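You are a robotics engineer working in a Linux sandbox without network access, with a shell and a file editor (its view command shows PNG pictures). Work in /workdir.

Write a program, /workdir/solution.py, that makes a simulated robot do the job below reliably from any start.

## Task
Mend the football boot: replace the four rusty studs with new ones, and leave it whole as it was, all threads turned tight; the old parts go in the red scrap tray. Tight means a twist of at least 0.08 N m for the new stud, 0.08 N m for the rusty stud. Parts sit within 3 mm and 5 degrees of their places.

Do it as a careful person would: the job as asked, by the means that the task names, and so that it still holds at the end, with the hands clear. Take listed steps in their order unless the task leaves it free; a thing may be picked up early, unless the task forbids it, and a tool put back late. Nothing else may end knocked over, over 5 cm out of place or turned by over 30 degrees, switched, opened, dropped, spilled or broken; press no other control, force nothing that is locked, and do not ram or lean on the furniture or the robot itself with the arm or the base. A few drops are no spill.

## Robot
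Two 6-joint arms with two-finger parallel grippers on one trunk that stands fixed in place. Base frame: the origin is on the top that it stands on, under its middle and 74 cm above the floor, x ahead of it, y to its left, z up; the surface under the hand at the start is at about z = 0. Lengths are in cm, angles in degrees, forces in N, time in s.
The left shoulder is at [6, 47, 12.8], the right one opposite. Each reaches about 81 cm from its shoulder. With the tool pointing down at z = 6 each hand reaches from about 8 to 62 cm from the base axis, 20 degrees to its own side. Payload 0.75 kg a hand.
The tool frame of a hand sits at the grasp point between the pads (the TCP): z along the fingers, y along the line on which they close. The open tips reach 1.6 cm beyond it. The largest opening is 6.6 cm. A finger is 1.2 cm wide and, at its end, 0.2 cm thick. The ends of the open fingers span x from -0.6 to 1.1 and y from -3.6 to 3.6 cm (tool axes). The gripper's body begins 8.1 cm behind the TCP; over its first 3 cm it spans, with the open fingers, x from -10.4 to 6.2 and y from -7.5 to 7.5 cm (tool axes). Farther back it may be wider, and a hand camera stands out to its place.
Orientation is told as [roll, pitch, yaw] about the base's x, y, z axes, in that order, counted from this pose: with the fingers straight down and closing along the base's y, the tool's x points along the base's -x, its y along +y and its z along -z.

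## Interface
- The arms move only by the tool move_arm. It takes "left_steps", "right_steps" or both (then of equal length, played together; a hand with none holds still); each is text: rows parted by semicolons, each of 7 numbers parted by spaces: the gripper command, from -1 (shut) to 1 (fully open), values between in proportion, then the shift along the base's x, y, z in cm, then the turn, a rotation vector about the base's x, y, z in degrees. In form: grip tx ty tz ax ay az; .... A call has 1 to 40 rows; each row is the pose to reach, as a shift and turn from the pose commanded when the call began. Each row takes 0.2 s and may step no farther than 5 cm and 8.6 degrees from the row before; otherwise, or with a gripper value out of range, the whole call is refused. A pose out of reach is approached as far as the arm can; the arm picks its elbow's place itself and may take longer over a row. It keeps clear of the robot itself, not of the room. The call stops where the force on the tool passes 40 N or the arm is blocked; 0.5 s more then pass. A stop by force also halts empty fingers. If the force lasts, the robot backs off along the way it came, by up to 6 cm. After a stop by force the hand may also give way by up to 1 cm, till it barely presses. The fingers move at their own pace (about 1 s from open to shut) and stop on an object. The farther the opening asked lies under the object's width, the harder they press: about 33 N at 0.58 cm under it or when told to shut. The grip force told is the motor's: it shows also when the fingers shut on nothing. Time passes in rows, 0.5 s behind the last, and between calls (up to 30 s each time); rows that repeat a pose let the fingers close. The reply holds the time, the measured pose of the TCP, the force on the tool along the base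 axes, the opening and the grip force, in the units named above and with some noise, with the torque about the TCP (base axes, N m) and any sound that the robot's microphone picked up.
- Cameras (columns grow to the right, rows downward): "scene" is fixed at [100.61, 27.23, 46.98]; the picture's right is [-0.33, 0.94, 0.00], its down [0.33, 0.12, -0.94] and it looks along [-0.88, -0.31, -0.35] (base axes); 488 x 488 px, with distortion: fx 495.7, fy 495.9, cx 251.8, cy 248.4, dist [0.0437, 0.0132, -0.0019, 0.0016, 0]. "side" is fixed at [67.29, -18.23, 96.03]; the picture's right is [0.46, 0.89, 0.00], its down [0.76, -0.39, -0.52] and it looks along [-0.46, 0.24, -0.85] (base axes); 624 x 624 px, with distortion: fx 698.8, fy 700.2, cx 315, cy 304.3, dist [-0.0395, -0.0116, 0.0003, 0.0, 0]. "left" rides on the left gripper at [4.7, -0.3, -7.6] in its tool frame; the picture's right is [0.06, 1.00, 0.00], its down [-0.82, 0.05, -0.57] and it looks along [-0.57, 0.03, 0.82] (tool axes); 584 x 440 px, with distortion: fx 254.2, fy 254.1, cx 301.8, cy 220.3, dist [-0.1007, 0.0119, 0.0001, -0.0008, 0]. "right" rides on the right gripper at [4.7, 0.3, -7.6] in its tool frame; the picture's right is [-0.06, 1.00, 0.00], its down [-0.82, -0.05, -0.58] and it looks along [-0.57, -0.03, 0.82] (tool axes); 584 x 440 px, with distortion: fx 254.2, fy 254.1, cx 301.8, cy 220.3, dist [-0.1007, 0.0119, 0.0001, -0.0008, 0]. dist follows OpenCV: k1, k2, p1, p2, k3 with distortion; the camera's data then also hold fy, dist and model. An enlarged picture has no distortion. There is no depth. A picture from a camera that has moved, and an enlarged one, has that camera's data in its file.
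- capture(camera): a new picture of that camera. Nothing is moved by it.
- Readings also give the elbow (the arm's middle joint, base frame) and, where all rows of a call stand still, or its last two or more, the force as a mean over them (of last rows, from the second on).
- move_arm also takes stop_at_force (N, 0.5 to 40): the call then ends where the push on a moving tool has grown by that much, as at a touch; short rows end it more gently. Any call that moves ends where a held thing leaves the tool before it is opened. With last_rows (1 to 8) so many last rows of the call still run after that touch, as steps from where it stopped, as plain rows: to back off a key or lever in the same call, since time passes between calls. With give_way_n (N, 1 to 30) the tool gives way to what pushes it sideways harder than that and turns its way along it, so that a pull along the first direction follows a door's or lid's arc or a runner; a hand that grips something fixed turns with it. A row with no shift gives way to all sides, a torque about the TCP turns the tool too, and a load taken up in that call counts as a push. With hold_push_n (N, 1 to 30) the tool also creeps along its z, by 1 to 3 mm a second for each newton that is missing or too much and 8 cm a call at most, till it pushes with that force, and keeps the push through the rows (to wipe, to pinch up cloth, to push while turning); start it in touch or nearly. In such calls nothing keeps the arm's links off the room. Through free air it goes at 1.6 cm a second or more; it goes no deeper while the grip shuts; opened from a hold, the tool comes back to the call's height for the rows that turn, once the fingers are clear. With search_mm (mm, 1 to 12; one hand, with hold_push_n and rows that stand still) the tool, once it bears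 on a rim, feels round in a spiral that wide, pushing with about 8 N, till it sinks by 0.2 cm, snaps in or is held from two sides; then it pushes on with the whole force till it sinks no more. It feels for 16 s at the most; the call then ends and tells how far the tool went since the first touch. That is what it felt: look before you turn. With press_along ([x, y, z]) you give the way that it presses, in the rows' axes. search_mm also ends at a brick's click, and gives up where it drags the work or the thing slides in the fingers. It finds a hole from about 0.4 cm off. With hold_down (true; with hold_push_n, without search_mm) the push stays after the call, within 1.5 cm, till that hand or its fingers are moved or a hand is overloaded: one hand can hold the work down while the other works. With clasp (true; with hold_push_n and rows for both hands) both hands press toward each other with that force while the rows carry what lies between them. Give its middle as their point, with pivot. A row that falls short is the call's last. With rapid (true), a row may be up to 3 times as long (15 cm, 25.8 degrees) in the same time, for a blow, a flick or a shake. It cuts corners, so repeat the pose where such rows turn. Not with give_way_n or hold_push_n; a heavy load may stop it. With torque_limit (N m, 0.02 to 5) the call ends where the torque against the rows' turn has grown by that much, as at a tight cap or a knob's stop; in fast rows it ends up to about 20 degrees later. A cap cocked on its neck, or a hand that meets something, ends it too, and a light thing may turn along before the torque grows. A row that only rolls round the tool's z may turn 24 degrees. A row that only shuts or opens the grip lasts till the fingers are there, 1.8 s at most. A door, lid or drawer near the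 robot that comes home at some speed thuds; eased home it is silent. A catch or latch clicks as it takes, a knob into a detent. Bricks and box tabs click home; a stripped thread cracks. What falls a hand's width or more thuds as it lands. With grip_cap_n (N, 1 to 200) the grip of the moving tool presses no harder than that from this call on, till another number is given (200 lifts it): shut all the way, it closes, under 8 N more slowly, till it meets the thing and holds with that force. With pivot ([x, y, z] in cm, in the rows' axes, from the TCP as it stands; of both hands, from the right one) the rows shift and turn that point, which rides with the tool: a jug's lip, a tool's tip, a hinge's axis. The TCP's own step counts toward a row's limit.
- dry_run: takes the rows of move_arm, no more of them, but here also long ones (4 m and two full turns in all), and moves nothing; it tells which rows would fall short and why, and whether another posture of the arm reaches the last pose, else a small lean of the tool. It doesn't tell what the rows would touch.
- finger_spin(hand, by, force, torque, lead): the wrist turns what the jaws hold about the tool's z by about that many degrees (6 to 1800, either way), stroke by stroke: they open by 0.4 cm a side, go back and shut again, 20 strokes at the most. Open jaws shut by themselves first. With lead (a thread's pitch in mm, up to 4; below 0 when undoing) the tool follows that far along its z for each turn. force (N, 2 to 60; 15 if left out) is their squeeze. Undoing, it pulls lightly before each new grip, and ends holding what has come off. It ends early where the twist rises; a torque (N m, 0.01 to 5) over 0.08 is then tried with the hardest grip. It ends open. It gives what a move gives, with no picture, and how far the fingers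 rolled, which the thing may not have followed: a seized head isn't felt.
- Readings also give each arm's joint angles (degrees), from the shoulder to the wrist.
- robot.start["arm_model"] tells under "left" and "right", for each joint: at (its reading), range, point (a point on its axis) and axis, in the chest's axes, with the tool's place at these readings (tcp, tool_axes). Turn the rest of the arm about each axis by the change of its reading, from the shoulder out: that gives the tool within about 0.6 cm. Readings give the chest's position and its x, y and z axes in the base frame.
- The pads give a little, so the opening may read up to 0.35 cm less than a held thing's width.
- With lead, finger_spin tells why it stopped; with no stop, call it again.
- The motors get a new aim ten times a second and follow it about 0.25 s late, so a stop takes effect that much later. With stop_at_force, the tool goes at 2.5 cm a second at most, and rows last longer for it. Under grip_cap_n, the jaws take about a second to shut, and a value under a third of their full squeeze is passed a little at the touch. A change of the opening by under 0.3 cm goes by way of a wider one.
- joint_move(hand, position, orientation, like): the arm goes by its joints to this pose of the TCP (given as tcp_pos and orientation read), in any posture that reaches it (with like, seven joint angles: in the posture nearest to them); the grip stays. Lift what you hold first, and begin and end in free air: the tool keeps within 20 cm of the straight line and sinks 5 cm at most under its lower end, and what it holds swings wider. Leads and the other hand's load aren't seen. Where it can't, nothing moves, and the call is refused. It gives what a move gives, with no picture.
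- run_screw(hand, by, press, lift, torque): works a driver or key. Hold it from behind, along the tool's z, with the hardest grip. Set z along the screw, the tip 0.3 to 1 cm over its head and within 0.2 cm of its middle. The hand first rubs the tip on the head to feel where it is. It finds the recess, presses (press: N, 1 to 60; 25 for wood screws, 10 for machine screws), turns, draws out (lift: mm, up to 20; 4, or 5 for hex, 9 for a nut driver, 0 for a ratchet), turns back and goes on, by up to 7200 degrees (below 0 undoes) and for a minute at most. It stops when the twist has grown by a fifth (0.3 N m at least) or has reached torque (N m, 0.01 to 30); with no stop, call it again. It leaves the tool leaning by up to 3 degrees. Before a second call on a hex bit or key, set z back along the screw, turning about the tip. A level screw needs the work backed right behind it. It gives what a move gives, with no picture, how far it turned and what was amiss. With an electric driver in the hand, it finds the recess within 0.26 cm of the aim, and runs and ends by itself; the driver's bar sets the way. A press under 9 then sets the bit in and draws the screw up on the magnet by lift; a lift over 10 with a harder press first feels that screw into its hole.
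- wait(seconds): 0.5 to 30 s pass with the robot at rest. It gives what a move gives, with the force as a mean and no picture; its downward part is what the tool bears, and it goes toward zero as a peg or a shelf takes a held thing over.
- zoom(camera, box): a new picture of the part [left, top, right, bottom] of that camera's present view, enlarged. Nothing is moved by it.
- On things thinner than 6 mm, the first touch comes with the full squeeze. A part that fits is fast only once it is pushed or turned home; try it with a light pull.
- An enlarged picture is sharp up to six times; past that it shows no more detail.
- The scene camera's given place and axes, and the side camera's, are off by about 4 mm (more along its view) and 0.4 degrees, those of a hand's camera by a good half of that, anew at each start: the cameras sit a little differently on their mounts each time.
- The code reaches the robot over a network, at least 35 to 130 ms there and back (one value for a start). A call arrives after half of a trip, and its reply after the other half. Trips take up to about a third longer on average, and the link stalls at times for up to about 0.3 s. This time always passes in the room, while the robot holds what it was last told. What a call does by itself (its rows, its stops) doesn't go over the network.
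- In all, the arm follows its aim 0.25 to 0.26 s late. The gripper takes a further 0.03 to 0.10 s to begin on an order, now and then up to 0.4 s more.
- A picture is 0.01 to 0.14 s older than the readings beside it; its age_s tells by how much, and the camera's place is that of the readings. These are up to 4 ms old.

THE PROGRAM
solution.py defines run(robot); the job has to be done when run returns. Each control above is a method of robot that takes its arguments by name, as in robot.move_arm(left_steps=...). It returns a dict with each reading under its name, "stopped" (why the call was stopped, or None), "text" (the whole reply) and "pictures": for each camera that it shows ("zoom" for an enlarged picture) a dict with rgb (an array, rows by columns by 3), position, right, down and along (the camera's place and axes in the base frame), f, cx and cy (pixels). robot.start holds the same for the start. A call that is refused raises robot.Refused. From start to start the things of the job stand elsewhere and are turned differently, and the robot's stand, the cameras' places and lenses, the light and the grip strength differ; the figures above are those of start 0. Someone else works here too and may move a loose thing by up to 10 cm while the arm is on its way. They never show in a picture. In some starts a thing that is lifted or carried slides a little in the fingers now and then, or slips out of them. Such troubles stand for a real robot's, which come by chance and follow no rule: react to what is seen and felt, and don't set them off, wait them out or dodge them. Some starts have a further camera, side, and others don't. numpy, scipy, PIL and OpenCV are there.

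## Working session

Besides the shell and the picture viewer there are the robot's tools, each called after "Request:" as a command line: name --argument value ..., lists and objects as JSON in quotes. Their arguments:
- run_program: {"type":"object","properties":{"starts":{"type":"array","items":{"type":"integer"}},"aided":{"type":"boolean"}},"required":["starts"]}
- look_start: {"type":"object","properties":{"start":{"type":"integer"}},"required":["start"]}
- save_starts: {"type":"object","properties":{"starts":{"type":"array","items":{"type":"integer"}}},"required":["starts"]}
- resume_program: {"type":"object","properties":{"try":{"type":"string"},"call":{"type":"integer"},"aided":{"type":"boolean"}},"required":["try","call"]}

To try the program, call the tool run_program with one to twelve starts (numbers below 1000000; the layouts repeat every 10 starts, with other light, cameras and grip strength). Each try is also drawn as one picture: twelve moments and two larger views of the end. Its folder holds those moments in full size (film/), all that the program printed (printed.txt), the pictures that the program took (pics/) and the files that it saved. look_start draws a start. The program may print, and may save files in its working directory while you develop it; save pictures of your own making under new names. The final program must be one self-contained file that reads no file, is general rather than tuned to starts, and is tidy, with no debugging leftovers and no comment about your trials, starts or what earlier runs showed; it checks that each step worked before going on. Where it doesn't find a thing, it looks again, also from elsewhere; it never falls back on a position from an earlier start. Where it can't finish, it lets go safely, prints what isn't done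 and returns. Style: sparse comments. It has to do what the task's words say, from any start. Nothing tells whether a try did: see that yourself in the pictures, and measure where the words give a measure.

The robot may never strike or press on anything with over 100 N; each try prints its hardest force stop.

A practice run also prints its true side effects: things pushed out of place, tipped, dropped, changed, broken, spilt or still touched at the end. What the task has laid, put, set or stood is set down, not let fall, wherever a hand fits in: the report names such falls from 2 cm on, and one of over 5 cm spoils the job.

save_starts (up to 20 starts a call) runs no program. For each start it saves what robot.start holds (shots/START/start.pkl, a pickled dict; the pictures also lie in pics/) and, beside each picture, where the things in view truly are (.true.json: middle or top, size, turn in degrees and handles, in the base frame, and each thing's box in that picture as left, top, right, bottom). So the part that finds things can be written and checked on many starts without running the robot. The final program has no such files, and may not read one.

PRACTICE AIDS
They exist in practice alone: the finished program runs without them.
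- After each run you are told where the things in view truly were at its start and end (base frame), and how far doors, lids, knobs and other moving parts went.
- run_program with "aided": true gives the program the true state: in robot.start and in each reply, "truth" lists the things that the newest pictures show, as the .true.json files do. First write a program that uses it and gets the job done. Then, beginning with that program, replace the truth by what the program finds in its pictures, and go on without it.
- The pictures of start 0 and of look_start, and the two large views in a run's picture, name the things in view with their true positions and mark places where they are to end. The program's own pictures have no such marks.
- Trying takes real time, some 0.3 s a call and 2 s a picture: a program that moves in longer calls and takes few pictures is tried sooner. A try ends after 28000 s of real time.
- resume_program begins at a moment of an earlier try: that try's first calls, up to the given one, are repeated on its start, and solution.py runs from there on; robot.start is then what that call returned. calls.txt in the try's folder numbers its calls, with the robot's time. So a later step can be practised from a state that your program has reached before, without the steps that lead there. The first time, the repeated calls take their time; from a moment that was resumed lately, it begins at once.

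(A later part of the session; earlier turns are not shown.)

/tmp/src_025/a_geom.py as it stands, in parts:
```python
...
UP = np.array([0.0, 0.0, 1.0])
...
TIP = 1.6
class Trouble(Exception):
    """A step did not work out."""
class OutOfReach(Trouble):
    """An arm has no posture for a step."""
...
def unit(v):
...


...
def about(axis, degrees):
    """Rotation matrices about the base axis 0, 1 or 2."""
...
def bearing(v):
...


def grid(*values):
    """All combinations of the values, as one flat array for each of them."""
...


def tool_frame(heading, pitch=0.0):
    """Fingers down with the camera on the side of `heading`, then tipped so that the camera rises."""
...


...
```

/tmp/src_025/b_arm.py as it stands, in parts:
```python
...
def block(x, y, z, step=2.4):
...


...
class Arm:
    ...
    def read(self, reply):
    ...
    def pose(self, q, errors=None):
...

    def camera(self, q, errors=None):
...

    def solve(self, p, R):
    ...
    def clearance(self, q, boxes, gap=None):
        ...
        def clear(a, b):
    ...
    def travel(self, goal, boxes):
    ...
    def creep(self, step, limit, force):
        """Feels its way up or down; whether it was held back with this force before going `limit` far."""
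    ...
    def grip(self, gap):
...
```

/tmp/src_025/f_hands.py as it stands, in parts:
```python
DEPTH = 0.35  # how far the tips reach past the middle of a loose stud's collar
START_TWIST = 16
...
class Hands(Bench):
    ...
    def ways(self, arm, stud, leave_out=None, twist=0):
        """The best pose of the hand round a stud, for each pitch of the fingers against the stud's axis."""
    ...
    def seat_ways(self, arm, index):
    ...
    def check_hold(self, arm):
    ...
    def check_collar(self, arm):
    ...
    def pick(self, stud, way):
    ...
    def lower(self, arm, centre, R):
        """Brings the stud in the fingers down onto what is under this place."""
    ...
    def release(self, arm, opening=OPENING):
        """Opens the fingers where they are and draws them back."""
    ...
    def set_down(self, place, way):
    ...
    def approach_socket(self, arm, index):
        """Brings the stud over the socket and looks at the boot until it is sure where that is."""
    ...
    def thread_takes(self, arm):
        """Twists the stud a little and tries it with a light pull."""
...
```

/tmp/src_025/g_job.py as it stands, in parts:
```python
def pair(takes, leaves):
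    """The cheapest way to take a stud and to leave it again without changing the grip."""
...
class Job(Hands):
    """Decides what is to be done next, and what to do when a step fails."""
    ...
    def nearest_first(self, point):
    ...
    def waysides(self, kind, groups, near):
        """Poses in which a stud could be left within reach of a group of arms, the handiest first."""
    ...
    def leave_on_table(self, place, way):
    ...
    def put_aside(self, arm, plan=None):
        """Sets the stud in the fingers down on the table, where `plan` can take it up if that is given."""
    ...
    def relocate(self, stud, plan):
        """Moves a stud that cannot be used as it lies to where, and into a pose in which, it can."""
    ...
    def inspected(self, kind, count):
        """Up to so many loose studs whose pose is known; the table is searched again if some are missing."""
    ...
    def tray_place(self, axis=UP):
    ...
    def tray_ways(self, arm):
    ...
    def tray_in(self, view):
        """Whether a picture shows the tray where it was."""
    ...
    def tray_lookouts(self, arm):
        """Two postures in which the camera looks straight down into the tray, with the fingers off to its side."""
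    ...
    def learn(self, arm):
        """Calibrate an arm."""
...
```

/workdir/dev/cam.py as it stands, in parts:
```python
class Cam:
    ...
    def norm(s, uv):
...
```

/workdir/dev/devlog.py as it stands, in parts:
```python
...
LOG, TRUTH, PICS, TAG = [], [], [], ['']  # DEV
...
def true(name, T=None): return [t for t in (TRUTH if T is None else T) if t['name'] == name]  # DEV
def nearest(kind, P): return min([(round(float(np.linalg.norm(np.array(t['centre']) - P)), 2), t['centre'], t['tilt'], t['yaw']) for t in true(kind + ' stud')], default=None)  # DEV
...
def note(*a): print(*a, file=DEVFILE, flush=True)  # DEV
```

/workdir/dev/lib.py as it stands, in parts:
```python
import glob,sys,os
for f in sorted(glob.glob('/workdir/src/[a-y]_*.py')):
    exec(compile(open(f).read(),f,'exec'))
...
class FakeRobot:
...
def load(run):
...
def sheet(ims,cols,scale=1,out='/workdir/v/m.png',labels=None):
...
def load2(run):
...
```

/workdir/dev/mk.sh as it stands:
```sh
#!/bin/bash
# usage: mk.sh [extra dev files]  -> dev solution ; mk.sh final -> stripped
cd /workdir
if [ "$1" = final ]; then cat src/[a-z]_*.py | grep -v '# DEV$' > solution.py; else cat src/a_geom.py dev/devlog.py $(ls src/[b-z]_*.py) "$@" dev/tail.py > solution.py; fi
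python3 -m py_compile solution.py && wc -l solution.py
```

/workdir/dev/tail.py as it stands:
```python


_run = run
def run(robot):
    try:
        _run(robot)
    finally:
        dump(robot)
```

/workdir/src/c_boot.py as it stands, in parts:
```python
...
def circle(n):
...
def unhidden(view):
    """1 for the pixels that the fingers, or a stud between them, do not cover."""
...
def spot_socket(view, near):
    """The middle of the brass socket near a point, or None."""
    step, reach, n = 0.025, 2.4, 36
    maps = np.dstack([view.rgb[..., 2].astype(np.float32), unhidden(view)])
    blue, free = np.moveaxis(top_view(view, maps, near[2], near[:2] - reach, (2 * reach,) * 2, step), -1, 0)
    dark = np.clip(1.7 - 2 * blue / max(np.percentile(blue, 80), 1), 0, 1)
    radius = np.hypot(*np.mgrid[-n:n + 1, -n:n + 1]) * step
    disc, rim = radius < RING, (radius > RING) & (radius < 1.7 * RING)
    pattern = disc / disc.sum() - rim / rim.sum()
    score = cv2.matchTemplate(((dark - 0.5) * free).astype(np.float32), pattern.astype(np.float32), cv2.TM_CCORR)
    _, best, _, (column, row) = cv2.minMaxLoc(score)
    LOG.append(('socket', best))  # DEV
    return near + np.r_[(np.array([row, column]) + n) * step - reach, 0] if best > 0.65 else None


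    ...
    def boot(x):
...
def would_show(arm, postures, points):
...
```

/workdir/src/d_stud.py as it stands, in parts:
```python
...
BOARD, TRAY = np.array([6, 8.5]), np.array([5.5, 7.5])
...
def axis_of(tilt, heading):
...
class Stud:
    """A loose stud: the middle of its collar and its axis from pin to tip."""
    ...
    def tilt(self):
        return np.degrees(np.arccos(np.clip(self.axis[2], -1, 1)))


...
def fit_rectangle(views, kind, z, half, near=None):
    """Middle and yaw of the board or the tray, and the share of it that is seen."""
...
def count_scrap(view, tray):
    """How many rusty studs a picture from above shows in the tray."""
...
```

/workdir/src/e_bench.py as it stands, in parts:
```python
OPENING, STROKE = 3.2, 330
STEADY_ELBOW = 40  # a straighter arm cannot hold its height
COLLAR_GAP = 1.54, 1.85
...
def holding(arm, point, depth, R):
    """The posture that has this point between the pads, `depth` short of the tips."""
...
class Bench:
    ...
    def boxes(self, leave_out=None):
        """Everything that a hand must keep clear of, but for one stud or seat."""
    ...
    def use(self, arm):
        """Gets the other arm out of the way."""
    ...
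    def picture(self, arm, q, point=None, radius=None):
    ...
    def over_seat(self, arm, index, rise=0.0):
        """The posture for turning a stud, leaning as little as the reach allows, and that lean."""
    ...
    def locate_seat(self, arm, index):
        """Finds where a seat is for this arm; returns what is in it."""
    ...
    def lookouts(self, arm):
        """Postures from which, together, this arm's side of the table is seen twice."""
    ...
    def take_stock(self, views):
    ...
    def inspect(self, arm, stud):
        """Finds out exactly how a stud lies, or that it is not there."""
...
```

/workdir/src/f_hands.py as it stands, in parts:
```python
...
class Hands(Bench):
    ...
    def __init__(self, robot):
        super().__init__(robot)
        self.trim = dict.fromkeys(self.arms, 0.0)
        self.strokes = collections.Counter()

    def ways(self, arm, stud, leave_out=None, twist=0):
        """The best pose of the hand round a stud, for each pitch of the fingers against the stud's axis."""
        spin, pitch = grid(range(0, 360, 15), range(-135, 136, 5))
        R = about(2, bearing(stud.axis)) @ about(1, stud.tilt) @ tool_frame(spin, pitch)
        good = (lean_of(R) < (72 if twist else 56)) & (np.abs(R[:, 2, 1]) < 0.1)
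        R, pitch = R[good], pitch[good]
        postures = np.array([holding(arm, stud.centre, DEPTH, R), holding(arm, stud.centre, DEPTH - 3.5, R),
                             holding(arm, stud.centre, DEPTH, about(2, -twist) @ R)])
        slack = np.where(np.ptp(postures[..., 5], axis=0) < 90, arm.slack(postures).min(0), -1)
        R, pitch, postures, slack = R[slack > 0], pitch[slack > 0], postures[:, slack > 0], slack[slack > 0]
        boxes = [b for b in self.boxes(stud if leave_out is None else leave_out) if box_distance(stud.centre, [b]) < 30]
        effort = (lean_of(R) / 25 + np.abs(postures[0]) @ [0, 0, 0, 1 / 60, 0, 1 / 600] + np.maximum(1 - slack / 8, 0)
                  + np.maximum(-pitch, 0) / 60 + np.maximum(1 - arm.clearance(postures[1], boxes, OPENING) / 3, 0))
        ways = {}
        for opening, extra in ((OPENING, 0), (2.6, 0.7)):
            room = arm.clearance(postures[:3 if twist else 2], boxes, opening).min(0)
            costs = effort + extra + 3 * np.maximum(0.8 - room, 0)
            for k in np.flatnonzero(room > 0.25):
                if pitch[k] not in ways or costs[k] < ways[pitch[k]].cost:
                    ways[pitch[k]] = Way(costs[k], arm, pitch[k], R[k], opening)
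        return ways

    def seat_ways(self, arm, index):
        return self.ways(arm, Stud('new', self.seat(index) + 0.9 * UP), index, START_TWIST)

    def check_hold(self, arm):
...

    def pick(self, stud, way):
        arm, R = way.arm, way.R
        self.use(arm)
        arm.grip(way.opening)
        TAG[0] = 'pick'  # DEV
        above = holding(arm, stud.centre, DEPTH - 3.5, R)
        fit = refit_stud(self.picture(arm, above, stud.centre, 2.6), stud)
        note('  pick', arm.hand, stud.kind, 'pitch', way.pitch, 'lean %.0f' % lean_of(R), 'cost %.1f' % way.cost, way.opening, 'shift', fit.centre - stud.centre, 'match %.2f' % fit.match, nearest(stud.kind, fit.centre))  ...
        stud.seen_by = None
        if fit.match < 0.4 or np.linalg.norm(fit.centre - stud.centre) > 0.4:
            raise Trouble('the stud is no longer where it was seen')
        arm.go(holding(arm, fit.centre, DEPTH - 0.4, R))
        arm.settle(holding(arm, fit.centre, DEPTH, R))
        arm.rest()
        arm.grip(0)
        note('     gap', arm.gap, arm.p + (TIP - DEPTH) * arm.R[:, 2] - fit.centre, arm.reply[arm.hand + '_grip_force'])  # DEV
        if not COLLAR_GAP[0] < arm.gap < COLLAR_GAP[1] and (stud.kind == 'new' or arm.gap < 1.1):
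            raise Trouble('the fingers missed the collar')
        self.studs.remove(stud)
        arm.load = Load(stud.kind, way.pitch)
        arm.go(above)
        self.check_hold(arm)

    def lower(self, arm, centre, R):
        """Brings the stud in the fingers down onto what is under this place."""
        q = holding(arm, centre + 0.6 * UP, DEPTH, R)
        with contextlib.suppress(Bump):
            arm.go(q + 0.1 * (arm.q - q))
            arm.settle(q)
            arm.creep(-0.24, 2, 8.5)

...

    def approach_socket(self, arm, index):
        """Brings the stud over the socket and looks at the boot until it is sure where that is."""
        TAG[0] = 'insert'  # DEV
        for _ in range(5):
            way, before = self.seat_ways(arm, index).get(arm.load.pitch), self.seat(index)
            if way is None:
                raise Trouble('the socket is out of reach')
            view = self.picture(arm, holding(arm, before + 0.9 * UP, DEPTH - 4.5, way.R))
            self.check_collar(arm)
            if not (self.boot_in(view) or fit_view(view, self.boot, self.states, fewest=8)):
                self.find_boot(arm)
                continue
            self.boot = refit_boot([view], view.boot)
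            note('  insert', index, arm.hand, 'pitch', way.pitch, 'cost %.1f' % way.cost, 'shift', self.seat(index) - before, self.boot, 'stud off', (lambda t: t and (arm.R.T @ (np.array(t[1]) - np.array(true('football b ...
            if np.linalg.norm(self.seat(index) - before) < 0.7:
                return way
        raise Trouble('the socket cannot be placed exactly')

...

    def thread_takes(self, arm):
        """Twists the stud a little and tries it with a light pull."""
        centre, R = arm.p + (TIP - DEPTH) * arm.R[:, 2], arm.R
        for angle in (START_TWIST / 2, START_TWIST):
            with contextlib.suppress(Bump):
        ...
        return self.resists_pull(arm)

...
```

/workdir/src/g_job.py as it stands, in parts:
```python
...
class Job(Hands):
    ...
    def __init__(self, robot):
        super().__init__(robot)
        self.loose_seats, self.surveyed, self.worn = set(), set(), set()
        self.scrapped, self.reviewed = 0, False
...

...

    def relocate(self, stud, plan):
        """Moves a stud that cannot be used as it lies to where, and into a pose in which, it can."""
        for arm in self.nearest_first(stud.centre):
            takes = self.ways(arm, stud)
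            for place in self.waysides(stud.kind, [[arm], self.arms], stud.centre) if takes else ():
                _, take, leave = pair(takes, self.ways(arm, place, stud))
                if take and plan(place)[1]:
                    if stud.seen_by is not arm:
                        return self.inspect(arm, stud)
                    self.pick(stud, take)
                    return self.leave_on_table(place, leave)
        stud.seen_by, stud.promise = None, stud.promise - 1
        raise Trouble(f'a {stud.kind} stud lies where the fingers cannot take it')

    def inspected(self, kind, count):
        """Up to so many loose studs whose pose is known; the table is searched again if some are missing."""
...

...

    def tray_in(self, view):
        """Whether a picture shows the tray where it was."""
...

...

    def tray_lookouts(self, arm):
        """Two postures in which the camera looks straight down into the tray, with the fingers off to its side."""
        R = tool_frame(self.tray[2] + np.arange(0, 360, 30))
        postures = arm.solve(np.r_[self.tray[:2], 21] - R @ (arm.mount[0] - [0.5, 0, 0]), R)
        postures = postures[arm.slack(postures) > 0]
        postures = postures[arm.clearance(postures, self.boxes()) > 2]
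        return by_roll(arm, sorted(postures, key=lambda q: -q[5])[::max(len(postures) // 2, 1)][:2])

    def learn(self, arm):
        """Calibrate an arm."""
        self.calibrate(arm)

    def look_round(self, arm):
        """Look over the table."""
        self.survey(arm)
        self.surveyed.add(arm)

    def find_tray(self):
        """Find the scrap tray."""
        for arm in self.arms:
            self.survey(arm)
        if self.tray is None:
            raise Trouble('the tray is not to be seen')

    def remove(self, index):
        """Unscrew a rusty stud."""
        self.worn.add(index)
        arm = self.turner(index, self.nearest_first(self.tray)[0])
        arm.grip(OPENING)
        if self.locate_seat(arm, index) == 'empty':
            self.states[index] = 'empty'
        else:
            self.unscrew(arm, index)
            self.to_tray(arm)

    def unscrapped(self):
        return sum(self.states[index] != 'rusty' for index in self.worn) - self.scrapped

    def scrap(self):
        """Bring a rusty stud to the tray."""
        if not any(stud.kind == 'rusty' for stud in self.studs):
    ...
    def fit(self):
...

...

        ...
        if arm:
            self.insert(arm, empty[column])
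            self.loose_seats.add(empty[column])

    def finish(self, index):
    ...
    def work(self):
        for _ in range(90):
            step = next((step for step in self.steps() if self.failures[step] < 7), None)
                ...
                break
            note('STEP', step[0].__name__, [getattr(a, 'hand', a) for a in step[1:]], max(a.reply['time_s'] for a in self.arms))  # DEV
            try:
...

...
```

```bash
cd /workdir; cat > dev/ed.py <<'EOF'
def sub(f,a,b,n=1):
    s=open(f).read(); assert s.count(a)>=1,(f,a); assert n==0 or s.count(a)==n,(f,a,s.count(a)); open(f,'w').write(s.replace(a,b))
def between(f,a,b,new):
    s=open(f).read(); i=s.index(a); j=s.index(b,i+1) if b else len(s); open(f,'w').write(s[:i]+new+s[j:])
A,B,C,D,E,F,G=['/workdir/src/'+x+'.py' for x in ('a_geom','b_arm','c_boot','d_stud','e_bench','f_hands','g_job')]
EOF
python3 - <<'EOF'
exec(open('dev/ed.py').read())
sub(C,"if best > 0.65 else None","if best > 0.6 else None")
sub(F,'''        R = about(2, bearing(stud.axis)) @ about(1, stud.tilt) @ tool_frame(spin, pitch)
''','''        tilt = stud.tilt % 180 if stud.kind == 'rusty' else stud.tilt
        R = about(2, bearing(stud.axis)) @ about(1, tilt) @ tool_frame(spin, pitch)
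''')
sub(D,"        return np.degrees(np.arccos(np.clip(self.axis[2], -1, 1)))\n","        return round(np.degrees(np.arccos(np.clip(self.axis[2], -1, 1))))\n")
sub(F,'''        slack = np.where(np.ptp(postures[..., 5], axis=0) < 90, arm.slack(postures).min(0), -1)
''','''        slack = np.minimum(arm.slack(postures).min(0), postures[0, :, 2] - STEADY_ELBOW + 3)
        slack = np.where(np.ptp(postures[..., 5], axis=0) < 90, slack, -1)
''')
sub(F,"        for opening, extra in ((OPENING, 0), (2.6, 0.7)):\n","        for opening, extra in ((3.6, 0),) if stud.kind is None else ((OPENING, 0), (2.6, 0.7)):\n")
sub(F,"    def pick(self, stud, way):\n","    def pick(self, stud, way, exact=True):\n")
sub(F,'''        if not COLLAR_GAP[0] < arm.gap < COLLAR_GAP[1] and (stud.kind == 'new' or arm.gap < 1.1):
''','''        if not COLLAR_GAP[0] < arm.gap < COLLAR_GAP[1] and (exact and stud.kind == 'new' or arm.gap < 1.1):
''')
sub(F,'''        q = holding(arm, centre + 0.6 * UP, DEPTH, R)
''','''        q = holding(arm, centre + 0.9 * UP, DEPTH, R)
''')
sub(F,"arm.creep(-0.24, 2, 8.5)","arm.creep(-0.24, 2.3, 8.5)")
between(F,"    def approach_socket(","    def thread_takes(",'''    def socket_lookout(self, arm, seat, R):
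        """The posture nearest to the socket in which the stud in the fingers does not hide it."""
        back, rise = grid(np.arange(0, 9.0), (0, 2, 4))
        shifts = np.outer(rise, UP) - np.outer(back, unit(R[:, 0] * [1, 1, 0]))
        postures = holding(arm, seat + 0.9 * UP + shifts[np.argsort(back + rise)], DEPTH - 4.5, R)
        postures = postures[arm.slack(postures) > -2]
        postures = postures[arm.clearance(postures, self.boxes()) > 0.5]
        if not len(postures):
            raise OutOfReach('the socket cannot be looked at')
        return postures[would_show(arm, postures, seat + 0.85 * circle(8)).sum(1).argmax()]

    def find_socket(self, arm, index):
        """The way for the stud in the fingers into a socket, and where a close look shows that socket."""
        for _ in range(3):
            way, seat = self.seat_ways(arm, index).get(arm.load.pitch), self.seat(index)
            if way is None:
                raise OutOfReach('the socket is out of reach')
            TAG[0] = 'insert'  # DEV
            socket = spot_socket(self.picture(arm, self.socket_lookout(arm, seat, way.R), seat, 3), seat)
            note('  insert', index, arm.hand, 'pitch', way.pitch, 'cost %.1f' % way.cost, 'elbow %.0f' % arm.q[2], 'shift', socket is not None and socket - seat, '%.2f' % LOG[-1][1], self.boot, 'stud off', (lambda t: t and (arm.R.T @ (np.array(t[1]) - np.array(true('football boot')[0]['centre']) + np.r_[self.boot[:2], 7.3] - 0.2 * UP - arm.p) - [0, 0, TIP - DEPTH], t[2]))(true('football boot') and nearest('new', arm.p)))  # DEV
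            self.check_collar(arm)
            if socket is not None and np.linalg.norm(socket - seat) < 1:
                return way, socket
            if self.locate_seat(arm, index) not in ('empty', None):
                self.states[index] = 'new'
                raise Trouble('the socket is not empty')
        raise Trouble('the socket is not to be seen')

    def insert(self, arm, index):
        """Sets the stud in the fingers into a socket and starts its thread."""
        way, socket = self.find_socket(arm, index)
        arm.travel(holding(arm, socket + 0.9 * UP, DEPTH - 3.5, way.R), self.boxes())
        across = unit(way.R[:, 1] * [1, 1, 0])
        along = np.cross(across, UP)
        for a, b in ((0, 0), (0.28, 0), (-0.28, 0), (0, 0.28), (0, -0.28), (0.55, 0), (-0.55, 0)):
            centre = socket + 0.9 * UP + a * along + b * across
            self.lower(arm, centre, way.R)
            note('     lowered', a, b, arm.p + (TIP - DEPTH) * arm.R[:, 2] - centre, arm.gap, arm.support)  # DEV
            self.check_hold(arm)
            if self.thread_takes(arm):
                self.states[index], self.strokes[index] = 'new', 0
                self.loose_seats.add(index)
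                return self.release(arm, way.opening)
            self.check_collar(arm)
        raise Trouble('the stud does not find the socket')

''')
sub(F,'''            if self.locate_seat(arm, index) not in ('empty', None):
                self.states[index] = 'new'
                raise Trouble('the socket is not empty')
''','''            if self.locate_seat(arm, index) == 'new':
                self.states[index] = 'new'
                self.loose_seats.add(index)
                raise Trouble('the socket is not empty')
''')
sub(F,"        self.strokes = collections.Counter()\n","        self.strokes, self.loose_seats = collections.Counter(), set()\n")
sub(G,"self.loose_seats, self.surveyed, self.worn = set(), set(), set()","self.surveyed, self.worn = set(), set()")
sub(G,"            self.insert(arm, empty[column])\n            self.loose_seats.add(empty[column])\n","            self.insert(arm, empty[column])\n            self.failures.clear()\n")
between(G,"    def relocate(","    def inspected(",'''    def relocate(self, stud, plan):
        """Moves a stud that cannot be used as it lies into a pose in which it can, or else just into the open."""
        for exact, arm in itertools.product((True, False), self.nearest_first(stud.centre)):
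            takes = self.ways(arm, stud if exact else Stud(None, stud.centre), stud)
            for place in self.waysides(stud.kind, [[arm], self.arms], stud.centre) if takes else ():
                _, take, leave = pair(takes, self.ways(arm, place, stud))
                if take and (plan(place)[1] if exact else place.tilt == 0):
                    if stud.seen_by is not arm:
                        return self.inspect(arm, stud)
                    self.pick(stud, take, exact)
                    return self.leave_on_table(place, leave._replace(opening=take.opening))
        stud.seen_by, stud.promise = None, stud.promise - 1
        raise Trouble(f'a {stud.kind} stud lies where the fingers cannot take it')

''')
between(G,"    def tray_in(","    def learn(",'''    def tray_lookouts(self, arm):
        """Postures that show all of the tray from above, the best first."""
        heading, pitch, distance = grid(self.tray[2] + np.arange(0, 360, 15), (-10, 0, 10, 20), (26, 30, 35))
        R = tool_frame(heading, pitch)
        postures = arm.solve(np.r_[self.tray[:2], 2] - R @ arm.mount[0] - R @ unit([-0.13, 0, 1]) * distance[:, None], R)
        good = np.flatnonzero(arm.slack(postures) > 0)
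        good = good[arm.clearance(postures[good], self.boxes()) > 2]
        outline = np.r_[self.tray[:2], 2] + block(*np.outer(np.r_[TRAY + 1, 0], (-1, 1)), 3) @ about(2, self.tray[2]).T
        worth = would_show(arm, postures[good], outline).mean(1) - 0.005 * distance[good] - 0.002 * np.abs(pitch[good] + 8)
        return postures[good[np.argsort(0.0001 * np.abs(postures[good, 5] - arm.q[5]) - worth)]]

    def look_at_tray(self, arm):
        """A picture of the whole tray; its place is brought up to date."""
        for _ in range(3):
            TAG[0] = 'tray'  # DEV
            for q in self.tray_lookouts(arm)[:1]:
                view, before = self.picture(arm, q), self.tray
                tray, share = fit_rectangle([view], 'tray', 2, TRAY, before)
                note('  tray', tray, '%.2f' % share, self.tray, [(t['centre'], t['yaw']) for t in true('red scrap tray')])  # DEV
                self.tray = tray if share > 0.75 else before
                if share > 0.75 and np.linalg.norm(tray[:2] - before[:2]) < 1.5:
                    return view
            self.take_stock([self.picture(arm, q) for q in self.lookouts(arm)])
        raise Trouble('the tray is not where it was seen')

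    def to_tray(self, arm):
        """Sets the stud in the fingers down in the tray, after a last look at where that stands."""
        if arm.load.pitch in self.tray_ways(arm):
            self.look_at_tray(arm)
        way = self.tray_ways(arm).get(arm.load.pitch)
        if way is None:
            return self.put_aside(arm, self.scrap_plan)
        self.set_down(self.tray_place(), way)
        self.scrapped += 1
        self.failures.clear()

    def count_tray(self):
        arm = self.nearest_first(self.tray)[0]
        self.use(arm)
        arm.grip(OPENING)
        self.scrapped = count_scrap(self.look_at_tray(arm), self.tray)
        note('  count', self.scrapped, LOG[-1:])  # DEV

''')
sub(G,'''            note('STEP',''','''            LOG.append(('state', max(a.reply['time_s'] for a in self.arms), self.boot, self.board, self.tray, list(self.states), [(s.kind, s.centre, s.axis, s.promise, s.seen_by and s.seen_by.hand) for s in self.studs], [(a.errors, a.q, a.white) for a in self.arms]))  # DEV
            note('STEP',''')
sub(G,"for _ in range(90):","for _ in range(110):")
EOF
cat > dev/t20.py <<'EOF'
exec(open('dev/lib.py').read())
import time
d,arms,V=load2('025_start24')
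J=Job(FakeRobot(d['start'])); J.arms=list(arms.values())
J.boot=np.array([37.2,3.47,0,0,0,0.2]); J.board=np.array([36.2,32.1,1.5]); J.tray=np.array([39.95,-25.95,3]); J.states=['new','new','new','new','new','empty']
s=Stud('new',[43,18.57,1.0],axis_of(90,120)); J.studs=[s]
for a in J.arms:
    print(a.hand,{int(p):(round(float(w.cost),1),round(float(bearing(w.R[:,1])))) for p,w in J.ways(a,Stud(None,s.centre),s).items()})
    print([(i,J.over_seat(a,i)[1]) for i in (0,2,3,5)])
    a.gap=1.62; a.gap_asked=0
    for i in (0,5):
      for p,w in J.seat_ways(a,i).items():
        if p%20==0:
            try:
                q=J.socket_lookout(a,J.seat(i),w.R); print('   ',i,p,(a.pose(q)[0]-a.pose(holding(a,J.seat(i)+.9*UP,DEPTH-4.5,w.R))[0]).round(1),would_show(a,[q],J.seat(i)+.85*circle(8)).sum(),'steep %.2f'%unit(a.camera(q)[0]-J.seat(i))[2])
            except Trouble as t: print('   ',i,p,t)
a=J.arms[1]
for tray in ([39.95,-25.95,3],[31.7,-32.7,-22.5],[45,-40,40],[22,-28,80]):
    J.tray=np.array(tray); t0=time.time(); qs=J.tray_lookouts(a); outline = np.r_[J.tray[:2], 2] + block(*np.outer(np.r_[TRAY + 1, 0], (-1, 1)), 3) @ about(2, J.tray[2]).T
    print(len(qs),qs[0],a.camera(qs[0])[0],would_show(a,qs[:1],outline).mean(),time.time()-t0)
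EOF
python3 dev/t20.py
```

```text
left {30: (2.9, 105), 35: (2.4, 135), 40: (2.7, 135), 45: (3.1, 135), -35: (3.1, -45), -30: (2.7, -30), -25: (3.5, -90), -50: (5.0, -60), -45: (3.9, -45), -40: (3.5, -45)}
[(0, np.float64(0.0)), (2, np.float64(0.0)), (3, np.float64(7.5)), (5, np.float64(18.0))]
    0 -40 [ 0.7 -0.7  0. ] 8 steep 0.58
    0 -20 [ 0.7 -0.7  0. ] 8 steep 0.83
    0 0 [ 1.7 -1.   0. ] 8 steep 0.98
    0 20 [ 2. -0. -0.] 8 steep 0.99
    0 -60 [0. 0. 0.] 8 steep 0.24
    0 40 [-1.   1.7  0. ] 8 steep 0.90
    0 60 [-2.6 -1.5  0. ] 8 steep 0.69
    5 -40 [ 0.3 -1.  -0. ] 8 steep 0.58
    5 40 [-2.  0. -0.] 8 steep 0.90
    5 20 [-0.5  1.9  0. ] 8 steep 0.99
    5 -20 [ 0.5 -0.9 -0. ] 8 steep 0.83
right {}
[(0, np.float64(35.5)), (2, np.float64(7.0)), (3, np.float64(16.0)), (5, np.float64(4.0))]
    0 -60 [0. 0. 0.] 8 steep 0.25
    0 -40 [0.5 0.9 0. ] 8 steep 0.59
    0 60 [-2.6 -1.5  0. ] 8 steep 0.69
    0 40 [-1.4 -1.4  0. ] 8 steep 0.90
    5 -40 [0.3 1.  0. ] 8 steep 0.59
    5 -20 [0.9 0.5 0. ] 8 steep 0.83
    5 -60 [0. 0. 0.] 8 steep 0.25
    5 20 [-1.7 -1.   0. ] 8 steep 0.99
    5 40 [-0.5 -1.9 -0. ] 8 steep 0.90
    5 60 [ 2.1 -2.1 -0. ] 8 steep 0.69
247 [31.78 -4.8  93.25  4.6  82.66 15.41] [ 31.47 -28.88  30.67] 0.9523809523809523 0.11266231536865234
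234 [ 35.61 -22.27 110.22   0.25  85.76  44.81] [ 22.79 -31.69  30.67] 0.9523809523809523 0.11639165878295898
210 [ 14.32  16.94  64.69   0.98 106.87 139.46] [ 50.01 -32.56  30.67] 0.9523809523809523 0.11123538017272949
126 [ 57.   -12.12 101.02   1.52  99.93 142.97] [ 21.06 -19.08  30.67] 0.9523809523809523 0.10934090614318848
```

```bash
cd /workdir; python3 - <<'EOF'
exec(open('dev/ed.py').read())
sub(F,'''        return self.ways(arm, Stud('new', self.seat(index) + 0.9 * UP), index, START_TWIST)
''','''        ways = self.ways(arm, Stud('new', self.seat(index) + 0.9 * UP), index, START_TWIST)
        return {pitch: way for pitch, way in ways.items() if pitch >= -40}
''')
EOF
dev/mk.sh
```

```text
1683 solution.py
```

Request:
run_program --starts '[31,34,37,39,44,35,38,36]' --aided true

```text
start 31: the program ran to its end; ended at 1166 s after 866 calls; force stops 0; side effects: none; picture: runs/026_start31/film.png
truly, at the start (base frame, cm): new stud middle [49.1, 12.7, 1.1], turned 155.0 degrees; new stud middle [39.3, 14.8, 15.1], turned -90.0 degrees; new stud middle [46.8, 36.3, 1.1], turned -33.0 degrees; new stud middle [49.7, 19.1, 1.1], turned 111.0 degrees; new stud middle [34.0, -3.2, 15.1], turned -90.0 degrees; new stud middle [41.9, 32.5, 2.0], turned -160.0 degrees; rusty stud middle [34.7, 14.8, 14.9], turned -90.0 degrees; rusty stud middle [33.8, 2.4, 14.9], turned -90.0 degrees; rusty stud middle [40.5, 2.4, 14.9], turned -90.0 degrees; rusty stud middle [39.9, -3.2, 14.9], turned -90.0 degrees; scrap top [40.2, -26.4, 0.4], turned -78.0 degrees; football boot middle [37.0, 4.3, 7.3], turned -90.0 degrees; stud board middle [36.0, 32.8, 0.9], turned -90.0 degrees; red scrap tray middle [40.2, -26.4, 1.2], turned -78.0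 degrees
truly, at the end (base frame, cm): new stud middle [39.9, -3.2, 15.1], turned 111.0 degrees; new stud middle [39.3, 14.8, 15.1], turned -90.0 degrees; new stud middle [33.8, 2.4, 15.1], turned 175.0 degrees; new stud middle [40.5, 2.4, 15.1], turned 130.0 degrees; new stud middle [34.0, -3.2, 15.1], turned -90.0 degrees; new stud middle [34.7, 14.8, 15.1], turned 61.0 degrees; rusty stud middle [41.0, -28.5, 1.2], turned -121.0 degrees; rusty stud middle [40.1, -25.0, 1.3], turned -106.0 degrees; rusty stud middle [41.2, -30.4, 1.3], turned -29.0 degrees; rusty stud middle [39.3, -22.4, 1.3], turned -179.0 degrees; scrap top [40.3, -26.4, 0.4], turned -78.0 degrees; stud board middle [36.0, 32.8, 0.9], turned -90.0 degrees; red scrap tray middle [40.3, -26.4, 1.2], turned -78.0 degrees
The boot is mended.

start 34: the program ran to its end; ended at 1129 s after 936 calls; force stops 0; side effects: none; picture: runs/026_start34/film.png
truly, at the start (base frame, cm): new stud middle [43.9, 28.6, 1.1], turned 97.0 degrees; new stud middle [39.3, 14.8, 15.1], turned -90.0 degrees; new stud middle [42.7, 19.5, 0.9], turned -151.0 degrees; new stud middle [26.4, 28.6, 0.9], turned 91.0 degrees; new stud middle [34.0, -3.2, 15.1], turned -90.0 degrees; new stud middle [48.5, 24.6, 1.1], turned -2.0 degrees; rusty stud middle [34.7, 14.8, 14.9], turned -90.0 degrees; rusty stud middle [33.8, 2.4, 14.9], turned -90.0 degrees; rusty stud middle [40.5, 2.4, 14.9], turned -90.0 degrees; rusty stud middle [39.9, -3.2, 14.9], turned -90.0 degrees; scrap top [39.9, -25.2, 0.4], turned -87.0 degrees; football boot middle [37.0, 4.3, 7.3], turned -90.0 degrees; stud board middle [36.0, 32.8, 0.9], turned -90.0 degrees; red scrap tray middle [39.9, -25.2, 1.2],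 turned -87.0 degrees
truly, at the end (base frame, cm): new stud middle [43.9, 28.6, 1.1], turned 97.0 degrees; new stud middle [39.3, 14.8, 15.1], turned -90.0 degrees; new stud middle [42.7, 19.5, 0.9], turned -151.0 degrees; new stud middle [26.4, 28.6, 0.9], turned 91.0 degrees; new stud middle [34.0, -3.2, 15.1], turned -90.0 degrees; new stud middle [17.8, 12.8, 1.1], turned -90.0 degrees; rusty stud middle [40.1, -27.0, 1.3], turned -113.0 degrees; rusty stud middle [39.9, -24.3, 1.3], turned -106.0 degrees; rusty stud middle [40.2, -29.7, 1.3], turned -44.0 degrees; rusty stud middle [40.1, -21.4, 1.3], turned 166.0 degrees; scrap top [40.4, -25.4, 0.4], turned -87.0 degrees; stud board middle [36.0, 32.8, 0.9], turned -90.0 degrees; red scrap tray middle [40.4, -25.4, 1.2], turned -87.0 degrees
Set a new stud into an empty socket. Not yet: the socket is not to be seen.
Set a new stud into an empty socket. Not yet: the socket is not to be seen.
Set a new stud into an empty socket. Not yet: the socket is not to be seen.
Set a new stud into an empty socket. Not yet: the socket is not to be seen.
Set a new stud into an empty socket. Not yet: the socket is not to be seen.
Set a new stud into an empty socket. Not yet: the socket is not to be seen.
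Set a new stud into an empty socket. Not yet: the socket is not to be seen.
Not done: Set a new stud into an empty socket.

start 37: the program ran to its end; ended at 1223 s after 962 calls; force stops 0; side effects: none; picture: runs/026_start37/film.png
truly, at the start (base frame, cm): new stud middle [42.9, 35.4, 1.1], turned 155.0 degrees; new stud middle [34.4, 9.8, 15.1], turned -90.0 degrees; new stud middle [35.2, 41.8, 1.1], turned -53.0 degrees; new stud middle [40.5, 16.9, 1.1], turned 142.0 degrees; new stud middle [29.0, -8.2, 15.1], turned -90.0 degrees; new stud middle [45.4, 8.7, 1.1], turned 70.0 degrees; rusty stud middle [29.8, 9.8, 14.9], turned -90.0 degrees; rusty stud middle [28.8, -2.6, 14.9], turned -90.0 degrees; rusty stud middle [35.5, -2.6, 14.9], turned -90.0 degrees; rusty stud middle [34.9, -8.2, 14.9], turned -90.0 degrees; scrap top [32.0, -33.3, 0.4], turned -112.0 degrees; football boot middle [32.0, -0.7, 7.3], turned -90.0 degrees; stud board middle [31.0, 27.8, 0.9], turned -90.0 degrees; red scrap tray middle [32.0, -33.3, 1.2], turned -112.0 degrees
truly, at the end (base frame, cm): new stud middle [29.8, 9.8, 15.1], turned 31.0 degrees; new stud middle [34.4, 9.8, 15.1], turned -90.0 degrees; new stud middle [48.6, 27.7, 1.1], turned -60.0 degrees; new stud middle [40.5, 16.9, 1.1], turned 142.0 degrees; new stud middle [29.0, -8.2, 15.1], turned -90.0 degrees; new stud middle [45.4, 8.7, 1.1], turned 70.0 degrees; rusty stud middle [31.3, -34.5, 1.3], turned -159.0 degrees; rusty stud middle [32.5, -31.9, 1.3], turned -76.0 degrees; rusty stud middle [30.2, -37.1, 1.3], turned -46.0 degrees; rusty stud middle [33.5, -29.4, 1.3], turned -41.0 degrees; scrap top [32.2, -33.2, 0.4], turned -112.0 degrees; red scrap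 tray middle [32.2, -33.2, 1.2], turned -112.0 degrees; stud board middle [31.0, 27.8, 0.9], turned -90.0 degrees
Set a new stud into an empty socket. Not yet: the socket is not to be seen.
Set a new stud into an empty socket. Not yet: the socket is not to be seen.
Set a new stud into an empty socket. Not yet: the socket is not to be seen.
Set a new stud into an empty socket. Not yet: the socket is not to be seen.
Set a new stud into an empty socket. Not yet: the socket is not to be seen.
Set a new stud into an empty socket. Not yet: the socket is not to be seen.
Set a new stud into an empty socket. Not yet: the socket is not to be seen.
Not done: Set a new stud into an empty socket.

start 39: the program ran to its end; ended at 1171 s after 985 calls; force stops 0; side effects: none; picture: runs/026_start39/film.png
truly, at the start (base frame, cm): new stud middle [41.8, 13.3, 1.1], turned -18.0 degrees; new stud middle [34.4, 9.8, 15.1], turned -90.0 degrees; new stud middle [40.2, 36.8, 1.1], turned -66.0 degrees; new stud middle [42.7, 24.6, 1.1], turned 176.0 degrees; new stud middle [29.0, -8.2, 15.1], turned -90.0 degrees; new stud middle [20.2, 24.5, 1.1], turned -167.0 degrees; rusty stud middle [29.8, 9.8, 14.9], turned -90.0 degrees; rusty stud middle [28.8, -2.6, 14.9], turned -90.0 degrees; rusty stud middle [35.5, -2.6, 14.9], turned -90.0 degrees; rusty stud middle [34.9, -8.2, 14.9], turned -90.0 degrees; scrap top [36.2, -24.4, 0.4], turned -89.0 degrees; football boot middle [32.0, -0.7, 7.3], turned -90.0 degrees; red scrap tray middle [36.2, -24.4, 1.2], turned -89.0 degrees; stud board middle [31.0, 27.8, 0.9], turned -90.0 degrees
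truly, at the end (base frame, cm): new stud middle [41.8, 13.3, 1.1], turned -18.0 degrees; new stud middle [34.4, 9.8, 15.1], turned -90.0 degrees; new stud middle [29.8, 9.8, 15.1], turned 174.0 degrees; new stud middle [42.7, 24.6, 1.1], turned 176.0 degrees; new stud middle [29.0, -8.2, 15.1], turned -90.0 degrees; new stud middle [51.4, 33.4, 0.6], turned -138.0 degrees; rusty stud middle [36.4, -25.7, 1.3], turned -107.0 degrees; rusty stud middle [36.3, -22.9, 1.3], turned -152.0 degrees; rusty stud middle [36.7, -28.5, 1.3], turned -17.0 degrees; rusty stud middle [36.2, -20.2, 1.3], turned 149.0 degrees; scrap top [36.4, -24.2, 0.4], turned -89.0 degrees; stud board middle [31.0, 27.8, 0.9], turned -90.0 degrees; red scrap tray middle [36.4, -24.2, 1.2], turned -89.0 degrees
Set a new stud into an empty socket. Not yet: the socket is not to be seen.
Set a new stud into an empty socket. Not yet: the socket is not to be seen.
Set a new stud into an empty socket. Not yet: the socket is not to be seen.
Set a new stud into an empty socket. Not yet: the socket is not to be seen.
Set a new stud into an empty socket. Not yet: the socket is not to be seen.
Set a new stud into an empty socket. Not yet: the socket is not to be seen.
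Set a new stud into an empty socket. Not yet: the socket is not to be seen.
Not done: Set a new stud into an empty socket.

start 44: the program ran to its end; ended at 1104 s after 947 calls; force stops 0; side effects: none; picture: runs/026_start44/film.png
truly, at the start (base frame, cm): new stud middle [43.9, 28.6, 1.1], turned 97.0 degrees; new stud middle [39.3, 14.8, 15.1], turned -90.0 degrees; new stud middle [42.7, 19.5, 0.9], turned -151.0 degrees; new stud middle [26.4, 28.6, 0.9], turned 91.0 degrees; new stud middle [34.0, -3.2, 15.1], turned -90.0 degrees; new stud middle [48.5, 24.6, 1.1], turned -2.0 degrees; rusty stud middle [34.7, 14.8, 14.9], turned -90.0 degrees; rusty stud middle [33.8, 2.4, 14.9], turned -90.0 degrees; rusty stud middle [40.5, 2.4, 14.9], turned -90.0 degrees; rusty stud middle [39.9, -3.2, 14.9], turned -90.0 degrees; scrap top [39.9, -25.2, 0.4], turned -87.0 degrees; football boot middle [37.0, 4.3, 7.3], turned -90.0 degrees; stud board middle [36.0, 32.8, 0.9], turned -90.0 degrees; red scrap tray middle [39.9, -25.2, 1.2], turned -87.0 degrees
truly, at the end (base frame, cm): new stud middle [43.9, 28.6, 1.1], turned 97.0 degrees; new stud middle [39.3, 14.8, 15.1], turned -90.0 degrees; new stud middle [42.7, 19.5, 0.9], turned -151.0 degrees; new stud middle [26.4, 28.6, 0.9], turned 91.0 degrees; new stud middle [34.0, -3.2, 15.1], turned -90.0 degrees; new stud middle [17.9, 12.7, 1.1], turned -90.0 degrees; rusty stud middle [40.3, -27.3, 1.2], turned -113.0 degrees; rusty stud middle [39.7, -23.9, 1.3], turned -106.0 degrees; rusty stud middle [40.0, -29.3, 1.3], turned -45.0 degrees; rusty stud middle [39.7, -21.1, 1.3], turned 166.0 degrees; scrap top [40.1, -25.2, 0.4], turned -87.0 degrees; stud board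 middle [36.0, 32.8, 0.9], turned -90.0 degrees; red scrap tray middle [40.1, -25.2, 1.2], turned -87.0 degrees
Set a new stud into an empty socket. Not yet: the socket is not to be seen.
Set a new stud into an empty socket. Not yet: the socket is not to be seen.
Set a new stud into an empty socket. Not yet: the socket is not to be seen.
Set a new stud into an empty socket. Not yet: the socket is not to be seen.
Set a new stud into an empty socket. Not yet: the socket is not to be seen.
Set a new stud into an empty socket. Not yet: the socket is not to be seen.
Set a new stud into an empty socket. Not yet: the socket is not to be seen.
Not done: Set a new stud into an empty socket.

start 35: the program ran to its end; ended at 1074 s after 828 calls; force stops 0; side effects: none; picture: runs/026_start35/film.png
truly, at the start (base frame, cm): new stud middle [37.0, 41.4, 1.1], turned -39.0 degrees; new stud middle [34.4, 9.8, 15.1], turned -90.0 degrees; new stud middle [18.7, 33.1, 1.1], turned 178.0 degrees; new stud middle [50.0, 26.2, 0.9], turned 169.0 degrees; new stud middle [29.0, -8.2, 15.1], turned -90.0 degrees; new stud middle [43.5, 5.3, 1.1], turned -18.0 degrees; rusty stud middle [29.8, 9.8, 14.9], turned -90.0 degrees; rusty stud middle [28.8, -2.6, 14.9], turned -90.0 degrees; rusty stud middle [35.5, -2.6, 14.9], turned -90.0 degrees; rusty stud middle [34.9, -8.2, 14.9], turned -90.0 degrees; scrap top [35.5, -29.8, 0.4], turned -97.0 degrees; football boot middle [32.0, -0.7, 7.3], turned -90.0 degrees; stud board middle [41.0, 29.2, 0.9], turned -95.0 degrees; red scrap tray middle [35.5, -29.8, 1.2], turned -97.0 degrees
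truly, at the end (base frame, cm): new stud middle [29.8, 9.8, 15.1], turned -161.0 degrees; new stud middle [34.4, 9.8, 15.1], turned -90.0 degrees; new stud middle [28.8, -2.6, 15.1], turned -95.0 degrees; new stud middle [34.9, -8.2, 15.1], turned -3.0 degrees; new stud middle [29.0, -8.2, 15.1], turned -90.0 degrees; new stud middle [35.5, -2.6, 15.1], turned -50.0 degrees; rusty stud middle [35.2, -31.0, 1.3], turned -137.0 degrees; rusty stud middle [35.9, -28.4, 1.3], turned -75.0 degrees; rusty stud middle [35.2, -34.0, 1.3], turned -32.0 degrees; rusty stud middle [36.3, -25.8, 1.3], turned 163.0 degrees; scrap top [35.6, -29.7, 0.4], turned -97.0 degrees; red scrap tray middle [35.6, -29.7, 1.2], turned -97.0 degrees; stud board middle [41.0, 29.2, 0.9], turned -95.0 degrees
The boot is mended.

start 38: the program ran to its end; ended at 1064 s after 795 calls; force stops 0; side effects: none; picture: runs/026_start38/film.png
truly, at the start (base frame, cm): new stud middle [44.5, 25.3, 1.1], turned 13.0 degrees; new stud middle [34.4, 9.8, 15.1], turned -90.0 degrees; new stud middle [39.7, 34.8, 1.1], turned 142.0 degrees; new stud middle [40.6, 28.6, 0.9], turned 97.0 degrees; new stud middle [29.0, -8.2, 15.1], turned -90.0 degrees; new stud middle [39.1, 23.1, 0.9], turned -85.0 degrees; rusty stud middle [29.8, 9.8, 14.9], turned -90.0 degrees; rusty stud middle [28.8, -2.6, 14.9], turned -90.0 degrees; rusty stud middle [35.5, -2.6, 14.9], turned -90.0 degrees; rusty stud middle [34.9, -8.2, 14.9], turned -90.0 degrees; scrap top [35.0, -28.3, 0.4], turned -70.0 degrees; football boot middle [32.0, -0.7, 7.3], turned -90.0 degrees; stud board middle [31.0, 27.8, 0.9], turned -90.0 degrees; red scrap tray middle [35.0, -28.3, 1.2], turned -70.0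 degrees
truly, at the end (base frame, cm): new stud middle [34.9, -8.2, 15.1], turned 13.0 degrees; new stud middle [34.3, 9.8, 15.1], turned -90.0 degrees; new stud middle [28.8, -2.6, 15.1], turned -11.0 degrees; new stud middle [35.5, -2.6, 15.1], turned 87.0 degrees; new stud middle [29.0, -8.2, 15.1], turned -90.0 degrees; new stud middle [29.7, 9.8, 15.1], turned 45.0 degrees; rusty stud middle [36.0, -29.9, 1.3], turned -137.0 degrees; rusty stud middle [35.3, -27.7, 1.2], turned -68.0 degrees; rusty stud middle [36.9, -32.7, 1.3], turned 0.0 degrees; rusty stud middle [34.0, -24.7, 1.3], turned -176.0 degrees; scrap top [35.4, -28.5, 0.4], turned -70.0 degrees; red scrap tray middle [35.4, -28.5, 1.2], turned -70.0 degrees; stud board middle [31.0, 27.8, 0.9], turned -90.0 degrees
The boot is mended.

start 36: the program ran to its end; ended at 1238 s after 1036 calls; force stops 0; side effects: none; picture: runs/026_start36/film.png
truly, at the start (base frame, cm): new stud middle [36.9, 33.8, 2.0], turned 152.0 degrees; new stud middle [34.3, 9.8, 15.1], turned -90.0 degrees; new stud middle [41.5, 22.9, 1.1], turned 146.0 degrees; new stud middle [43.1, 12.8, 1.1], turned 65.0 degrees; new stud middle [29.0, -8.2, 15.1], turned -90.0 degrees; new stud middle [41.9, 4.8, 1.1], turned -105.0 degrees; rusty stud middle [29.7, 9.8, 14.9], turned -90.0 degrees; rusty stud middle [28.8, -2.6, 14.9], turned -90.0 degrees; rusty stud middle [35.5, -2.6, 14.9], turned -90.0 degrees; rusty stud middle [34.9, -8.2, 14.9], turned -90.0 degrees; scrap top [29.8, -32.0, 0.4], turned -84.0 degrees; football boot middle [32.0, -0.7, 7.3], turned -90.0 degrees; stud board middle [31.0, 27.8, 0.9], turned -90.0 degrees; red scrap tray middle [29.8, -32.0, 1.2], turned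 -84.0 degrees
truly, at the end (base frame, cm): new stud middle [48.5, 28.0, 1.1], turned 149.0 degrees; new stud middle [34.3, 9.8, 15.1], turned -90.0 degrees; new stud middle [29.7, 9.8, 15.1], turned 53.0 degrees; new stud middle [43.1, 12.8, 1.1], turned 65.0 degrees; new stud middle [29.0, -8.2, 15.1], turned -90.0 degrees; new stud middle [41.9, 4.8, 1.1], turned -105.0 degrees; rusty stud middle [30.4, -34.0, 1.2], turned -140.0 degrees; rusty stud middle [29.8, -30.7, 1.3], turned -78.0 degrees; rusty stud middle [30.3, -36.1, 1.3], turned -17.0 degrees; rusty stud middle [29.7, -27.8, 1.3], turned 165.0 degrees; scrap top [30.0, -32.1, 0.4], turned -84.0 degrees; red scrap tray middle [30.0, -32.1, 1.2], turned -84.0 degrees; stud board middle [31.0, 27.8, 0.9], turned -90.0 degrees
Set a new stud into an empty socket. Not yet: the socket is not to be seen.
Set a new stud into an empty socket. Not yet: the socket is not to be seen.
Set a new stud into an empty socket. Not yet: the socket is not to be seen.
Set a new stud into an empty socket. Not yet: the socket is not to be seen.
Set a new stud into an empty socket. Not yet: the socket is not to be seen.
Set a new stud into an empty socket. Not yet: the socket is not to be seen.
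Set a new stud into an empty socket. Not yet: the socket is not to be seen.
Set a new stud into an empty socket. Not yet: the socket is not to be seen.
Not done: Set a new stud into an empty socket.
```

```bash
cd /workdir; grep -h '  insert' runs/026_start3{1,4,7}/dev.txt | sed -E 's/np.float64//g; s/array//g' | cut -c1-200 | awk 'NR<=8 || (NR>=26 && NR<=30)'; cat > dev/t23.py <<'EOF'
exec(open('dev/lib.py').read())
ims=[]
for run in ('026_start31','026_start34','026_start37'):
    d,arms,V=load2(run)
    for v in [v for v in V if v.tag=='insert'][:4]:
        im=v.rgb.copy(); im[unhidden(v)<.5,0]=200; ims.append(im)
sheet(ims,4,.5); print(ims[0].shape)
EOF
python3 dev/t23.py
```

```text
  insert 2 left pitch 0 cost 0.0 elbow 20 shift [ 0.05 -0.05  0.  ] 0.83 [37.4   4.4  -0.01 -0.01 -0.74 -0.19] stud off (([-0.05, -0.02,  0.33]), 1)
  insert 0 left pitch 0 cost 0.1 elbow 69 shift [0.02 0.05 0.  ] 0.91 [37.39  4.36 -0.06  0.39  0.32 -0.19] stud off (([0.01, 0.01, 0.09]), 1)
  insert 3 left pitch 10 cost 0.8 elbow 48 shift [0.   0.03 0.  ] 0.91 [37.34  4.36 -0.06  0.28  0.35 -0.3 ] stud off (([-0.  ,  0.13,  0.12]), 0)
  insert 5 left pitch 20 cost 1.5 elbow 51 shift [-0.02  0.    0.  ] 0.90 [37.38  4.39 -0.04  0.3   0.13 -0.33] stud off (([-0.17,  0.04,  0.05]), 0)
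  insert 2 left pitch 0 cost 0.0 elbow 31 shift False 0.24 [37.12  3.4   0.02  0.26  0.71  0.1 ] stud off (([ 0.02, -0.  ,  0.04]), 1)
  insert 2 left pitch 0 cost 0.0 elbow 30 shift False 0.25 [37.12  3.4  -0.04  0.2  -0.36  0.15] stud off (([-0.01,  0.03,  0.03]), 0)
  insert 2 left pitch 0 cost 0.0 elbow 30 shift False 0.20 [37.1   3.39  0.   -0.02 -0.34  0.11] stud off (([ 0.01, -0.01,  0.03]), 0)
  insert 2 left pitch 0 cost 0.0 elbow 30 shift False 0.22 [37.09  3.37  0.    0.13 -0.26  0.08] stud off (([-0.02, -0.02,  0.06]), 0)
  insert 0 left pitch 0 cost 0.1 elbow 65 shift [ 0.02 -0.03  0.  ] 0.92 [31.48 -0.46 -0.04  0.17 -0.26 -0.05] stud off (([ 0.04, -0.03,  0.05]), 0)
  insert 2 left pitch -5 cost 0.3 elbow 33 shift False 0.32 [31.5  -0.5  -0.02 -0.4   0.3  -0.04] stud off (([0.04, 0.02, 0.05]), 0)
  insert 2 left pitch -5 cost 0.3 elbow 31 shift False 0.19 [31.5  -0.48 -0.08  0.32  0.2   0.24] stud off (([ 0.03, -0.01,  0.03]), 3)
  insert 2 left pitch -5 cost 0.3 elbow 30 shift False 0.19 [31.5  -0.48 -0.05  0.24  0.31  0.23] stud off (([0.13, 0.02, 0.16]), 3)
  insert 2 left pitch -5 cost 0.3 elbow 32 shift False 0.24 [31.52 -0.48 -0.06  0.32  0.4   0.26] stud off (([-0.11, -0.01,  0.09]), 1)
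(443, 584, 3)
```

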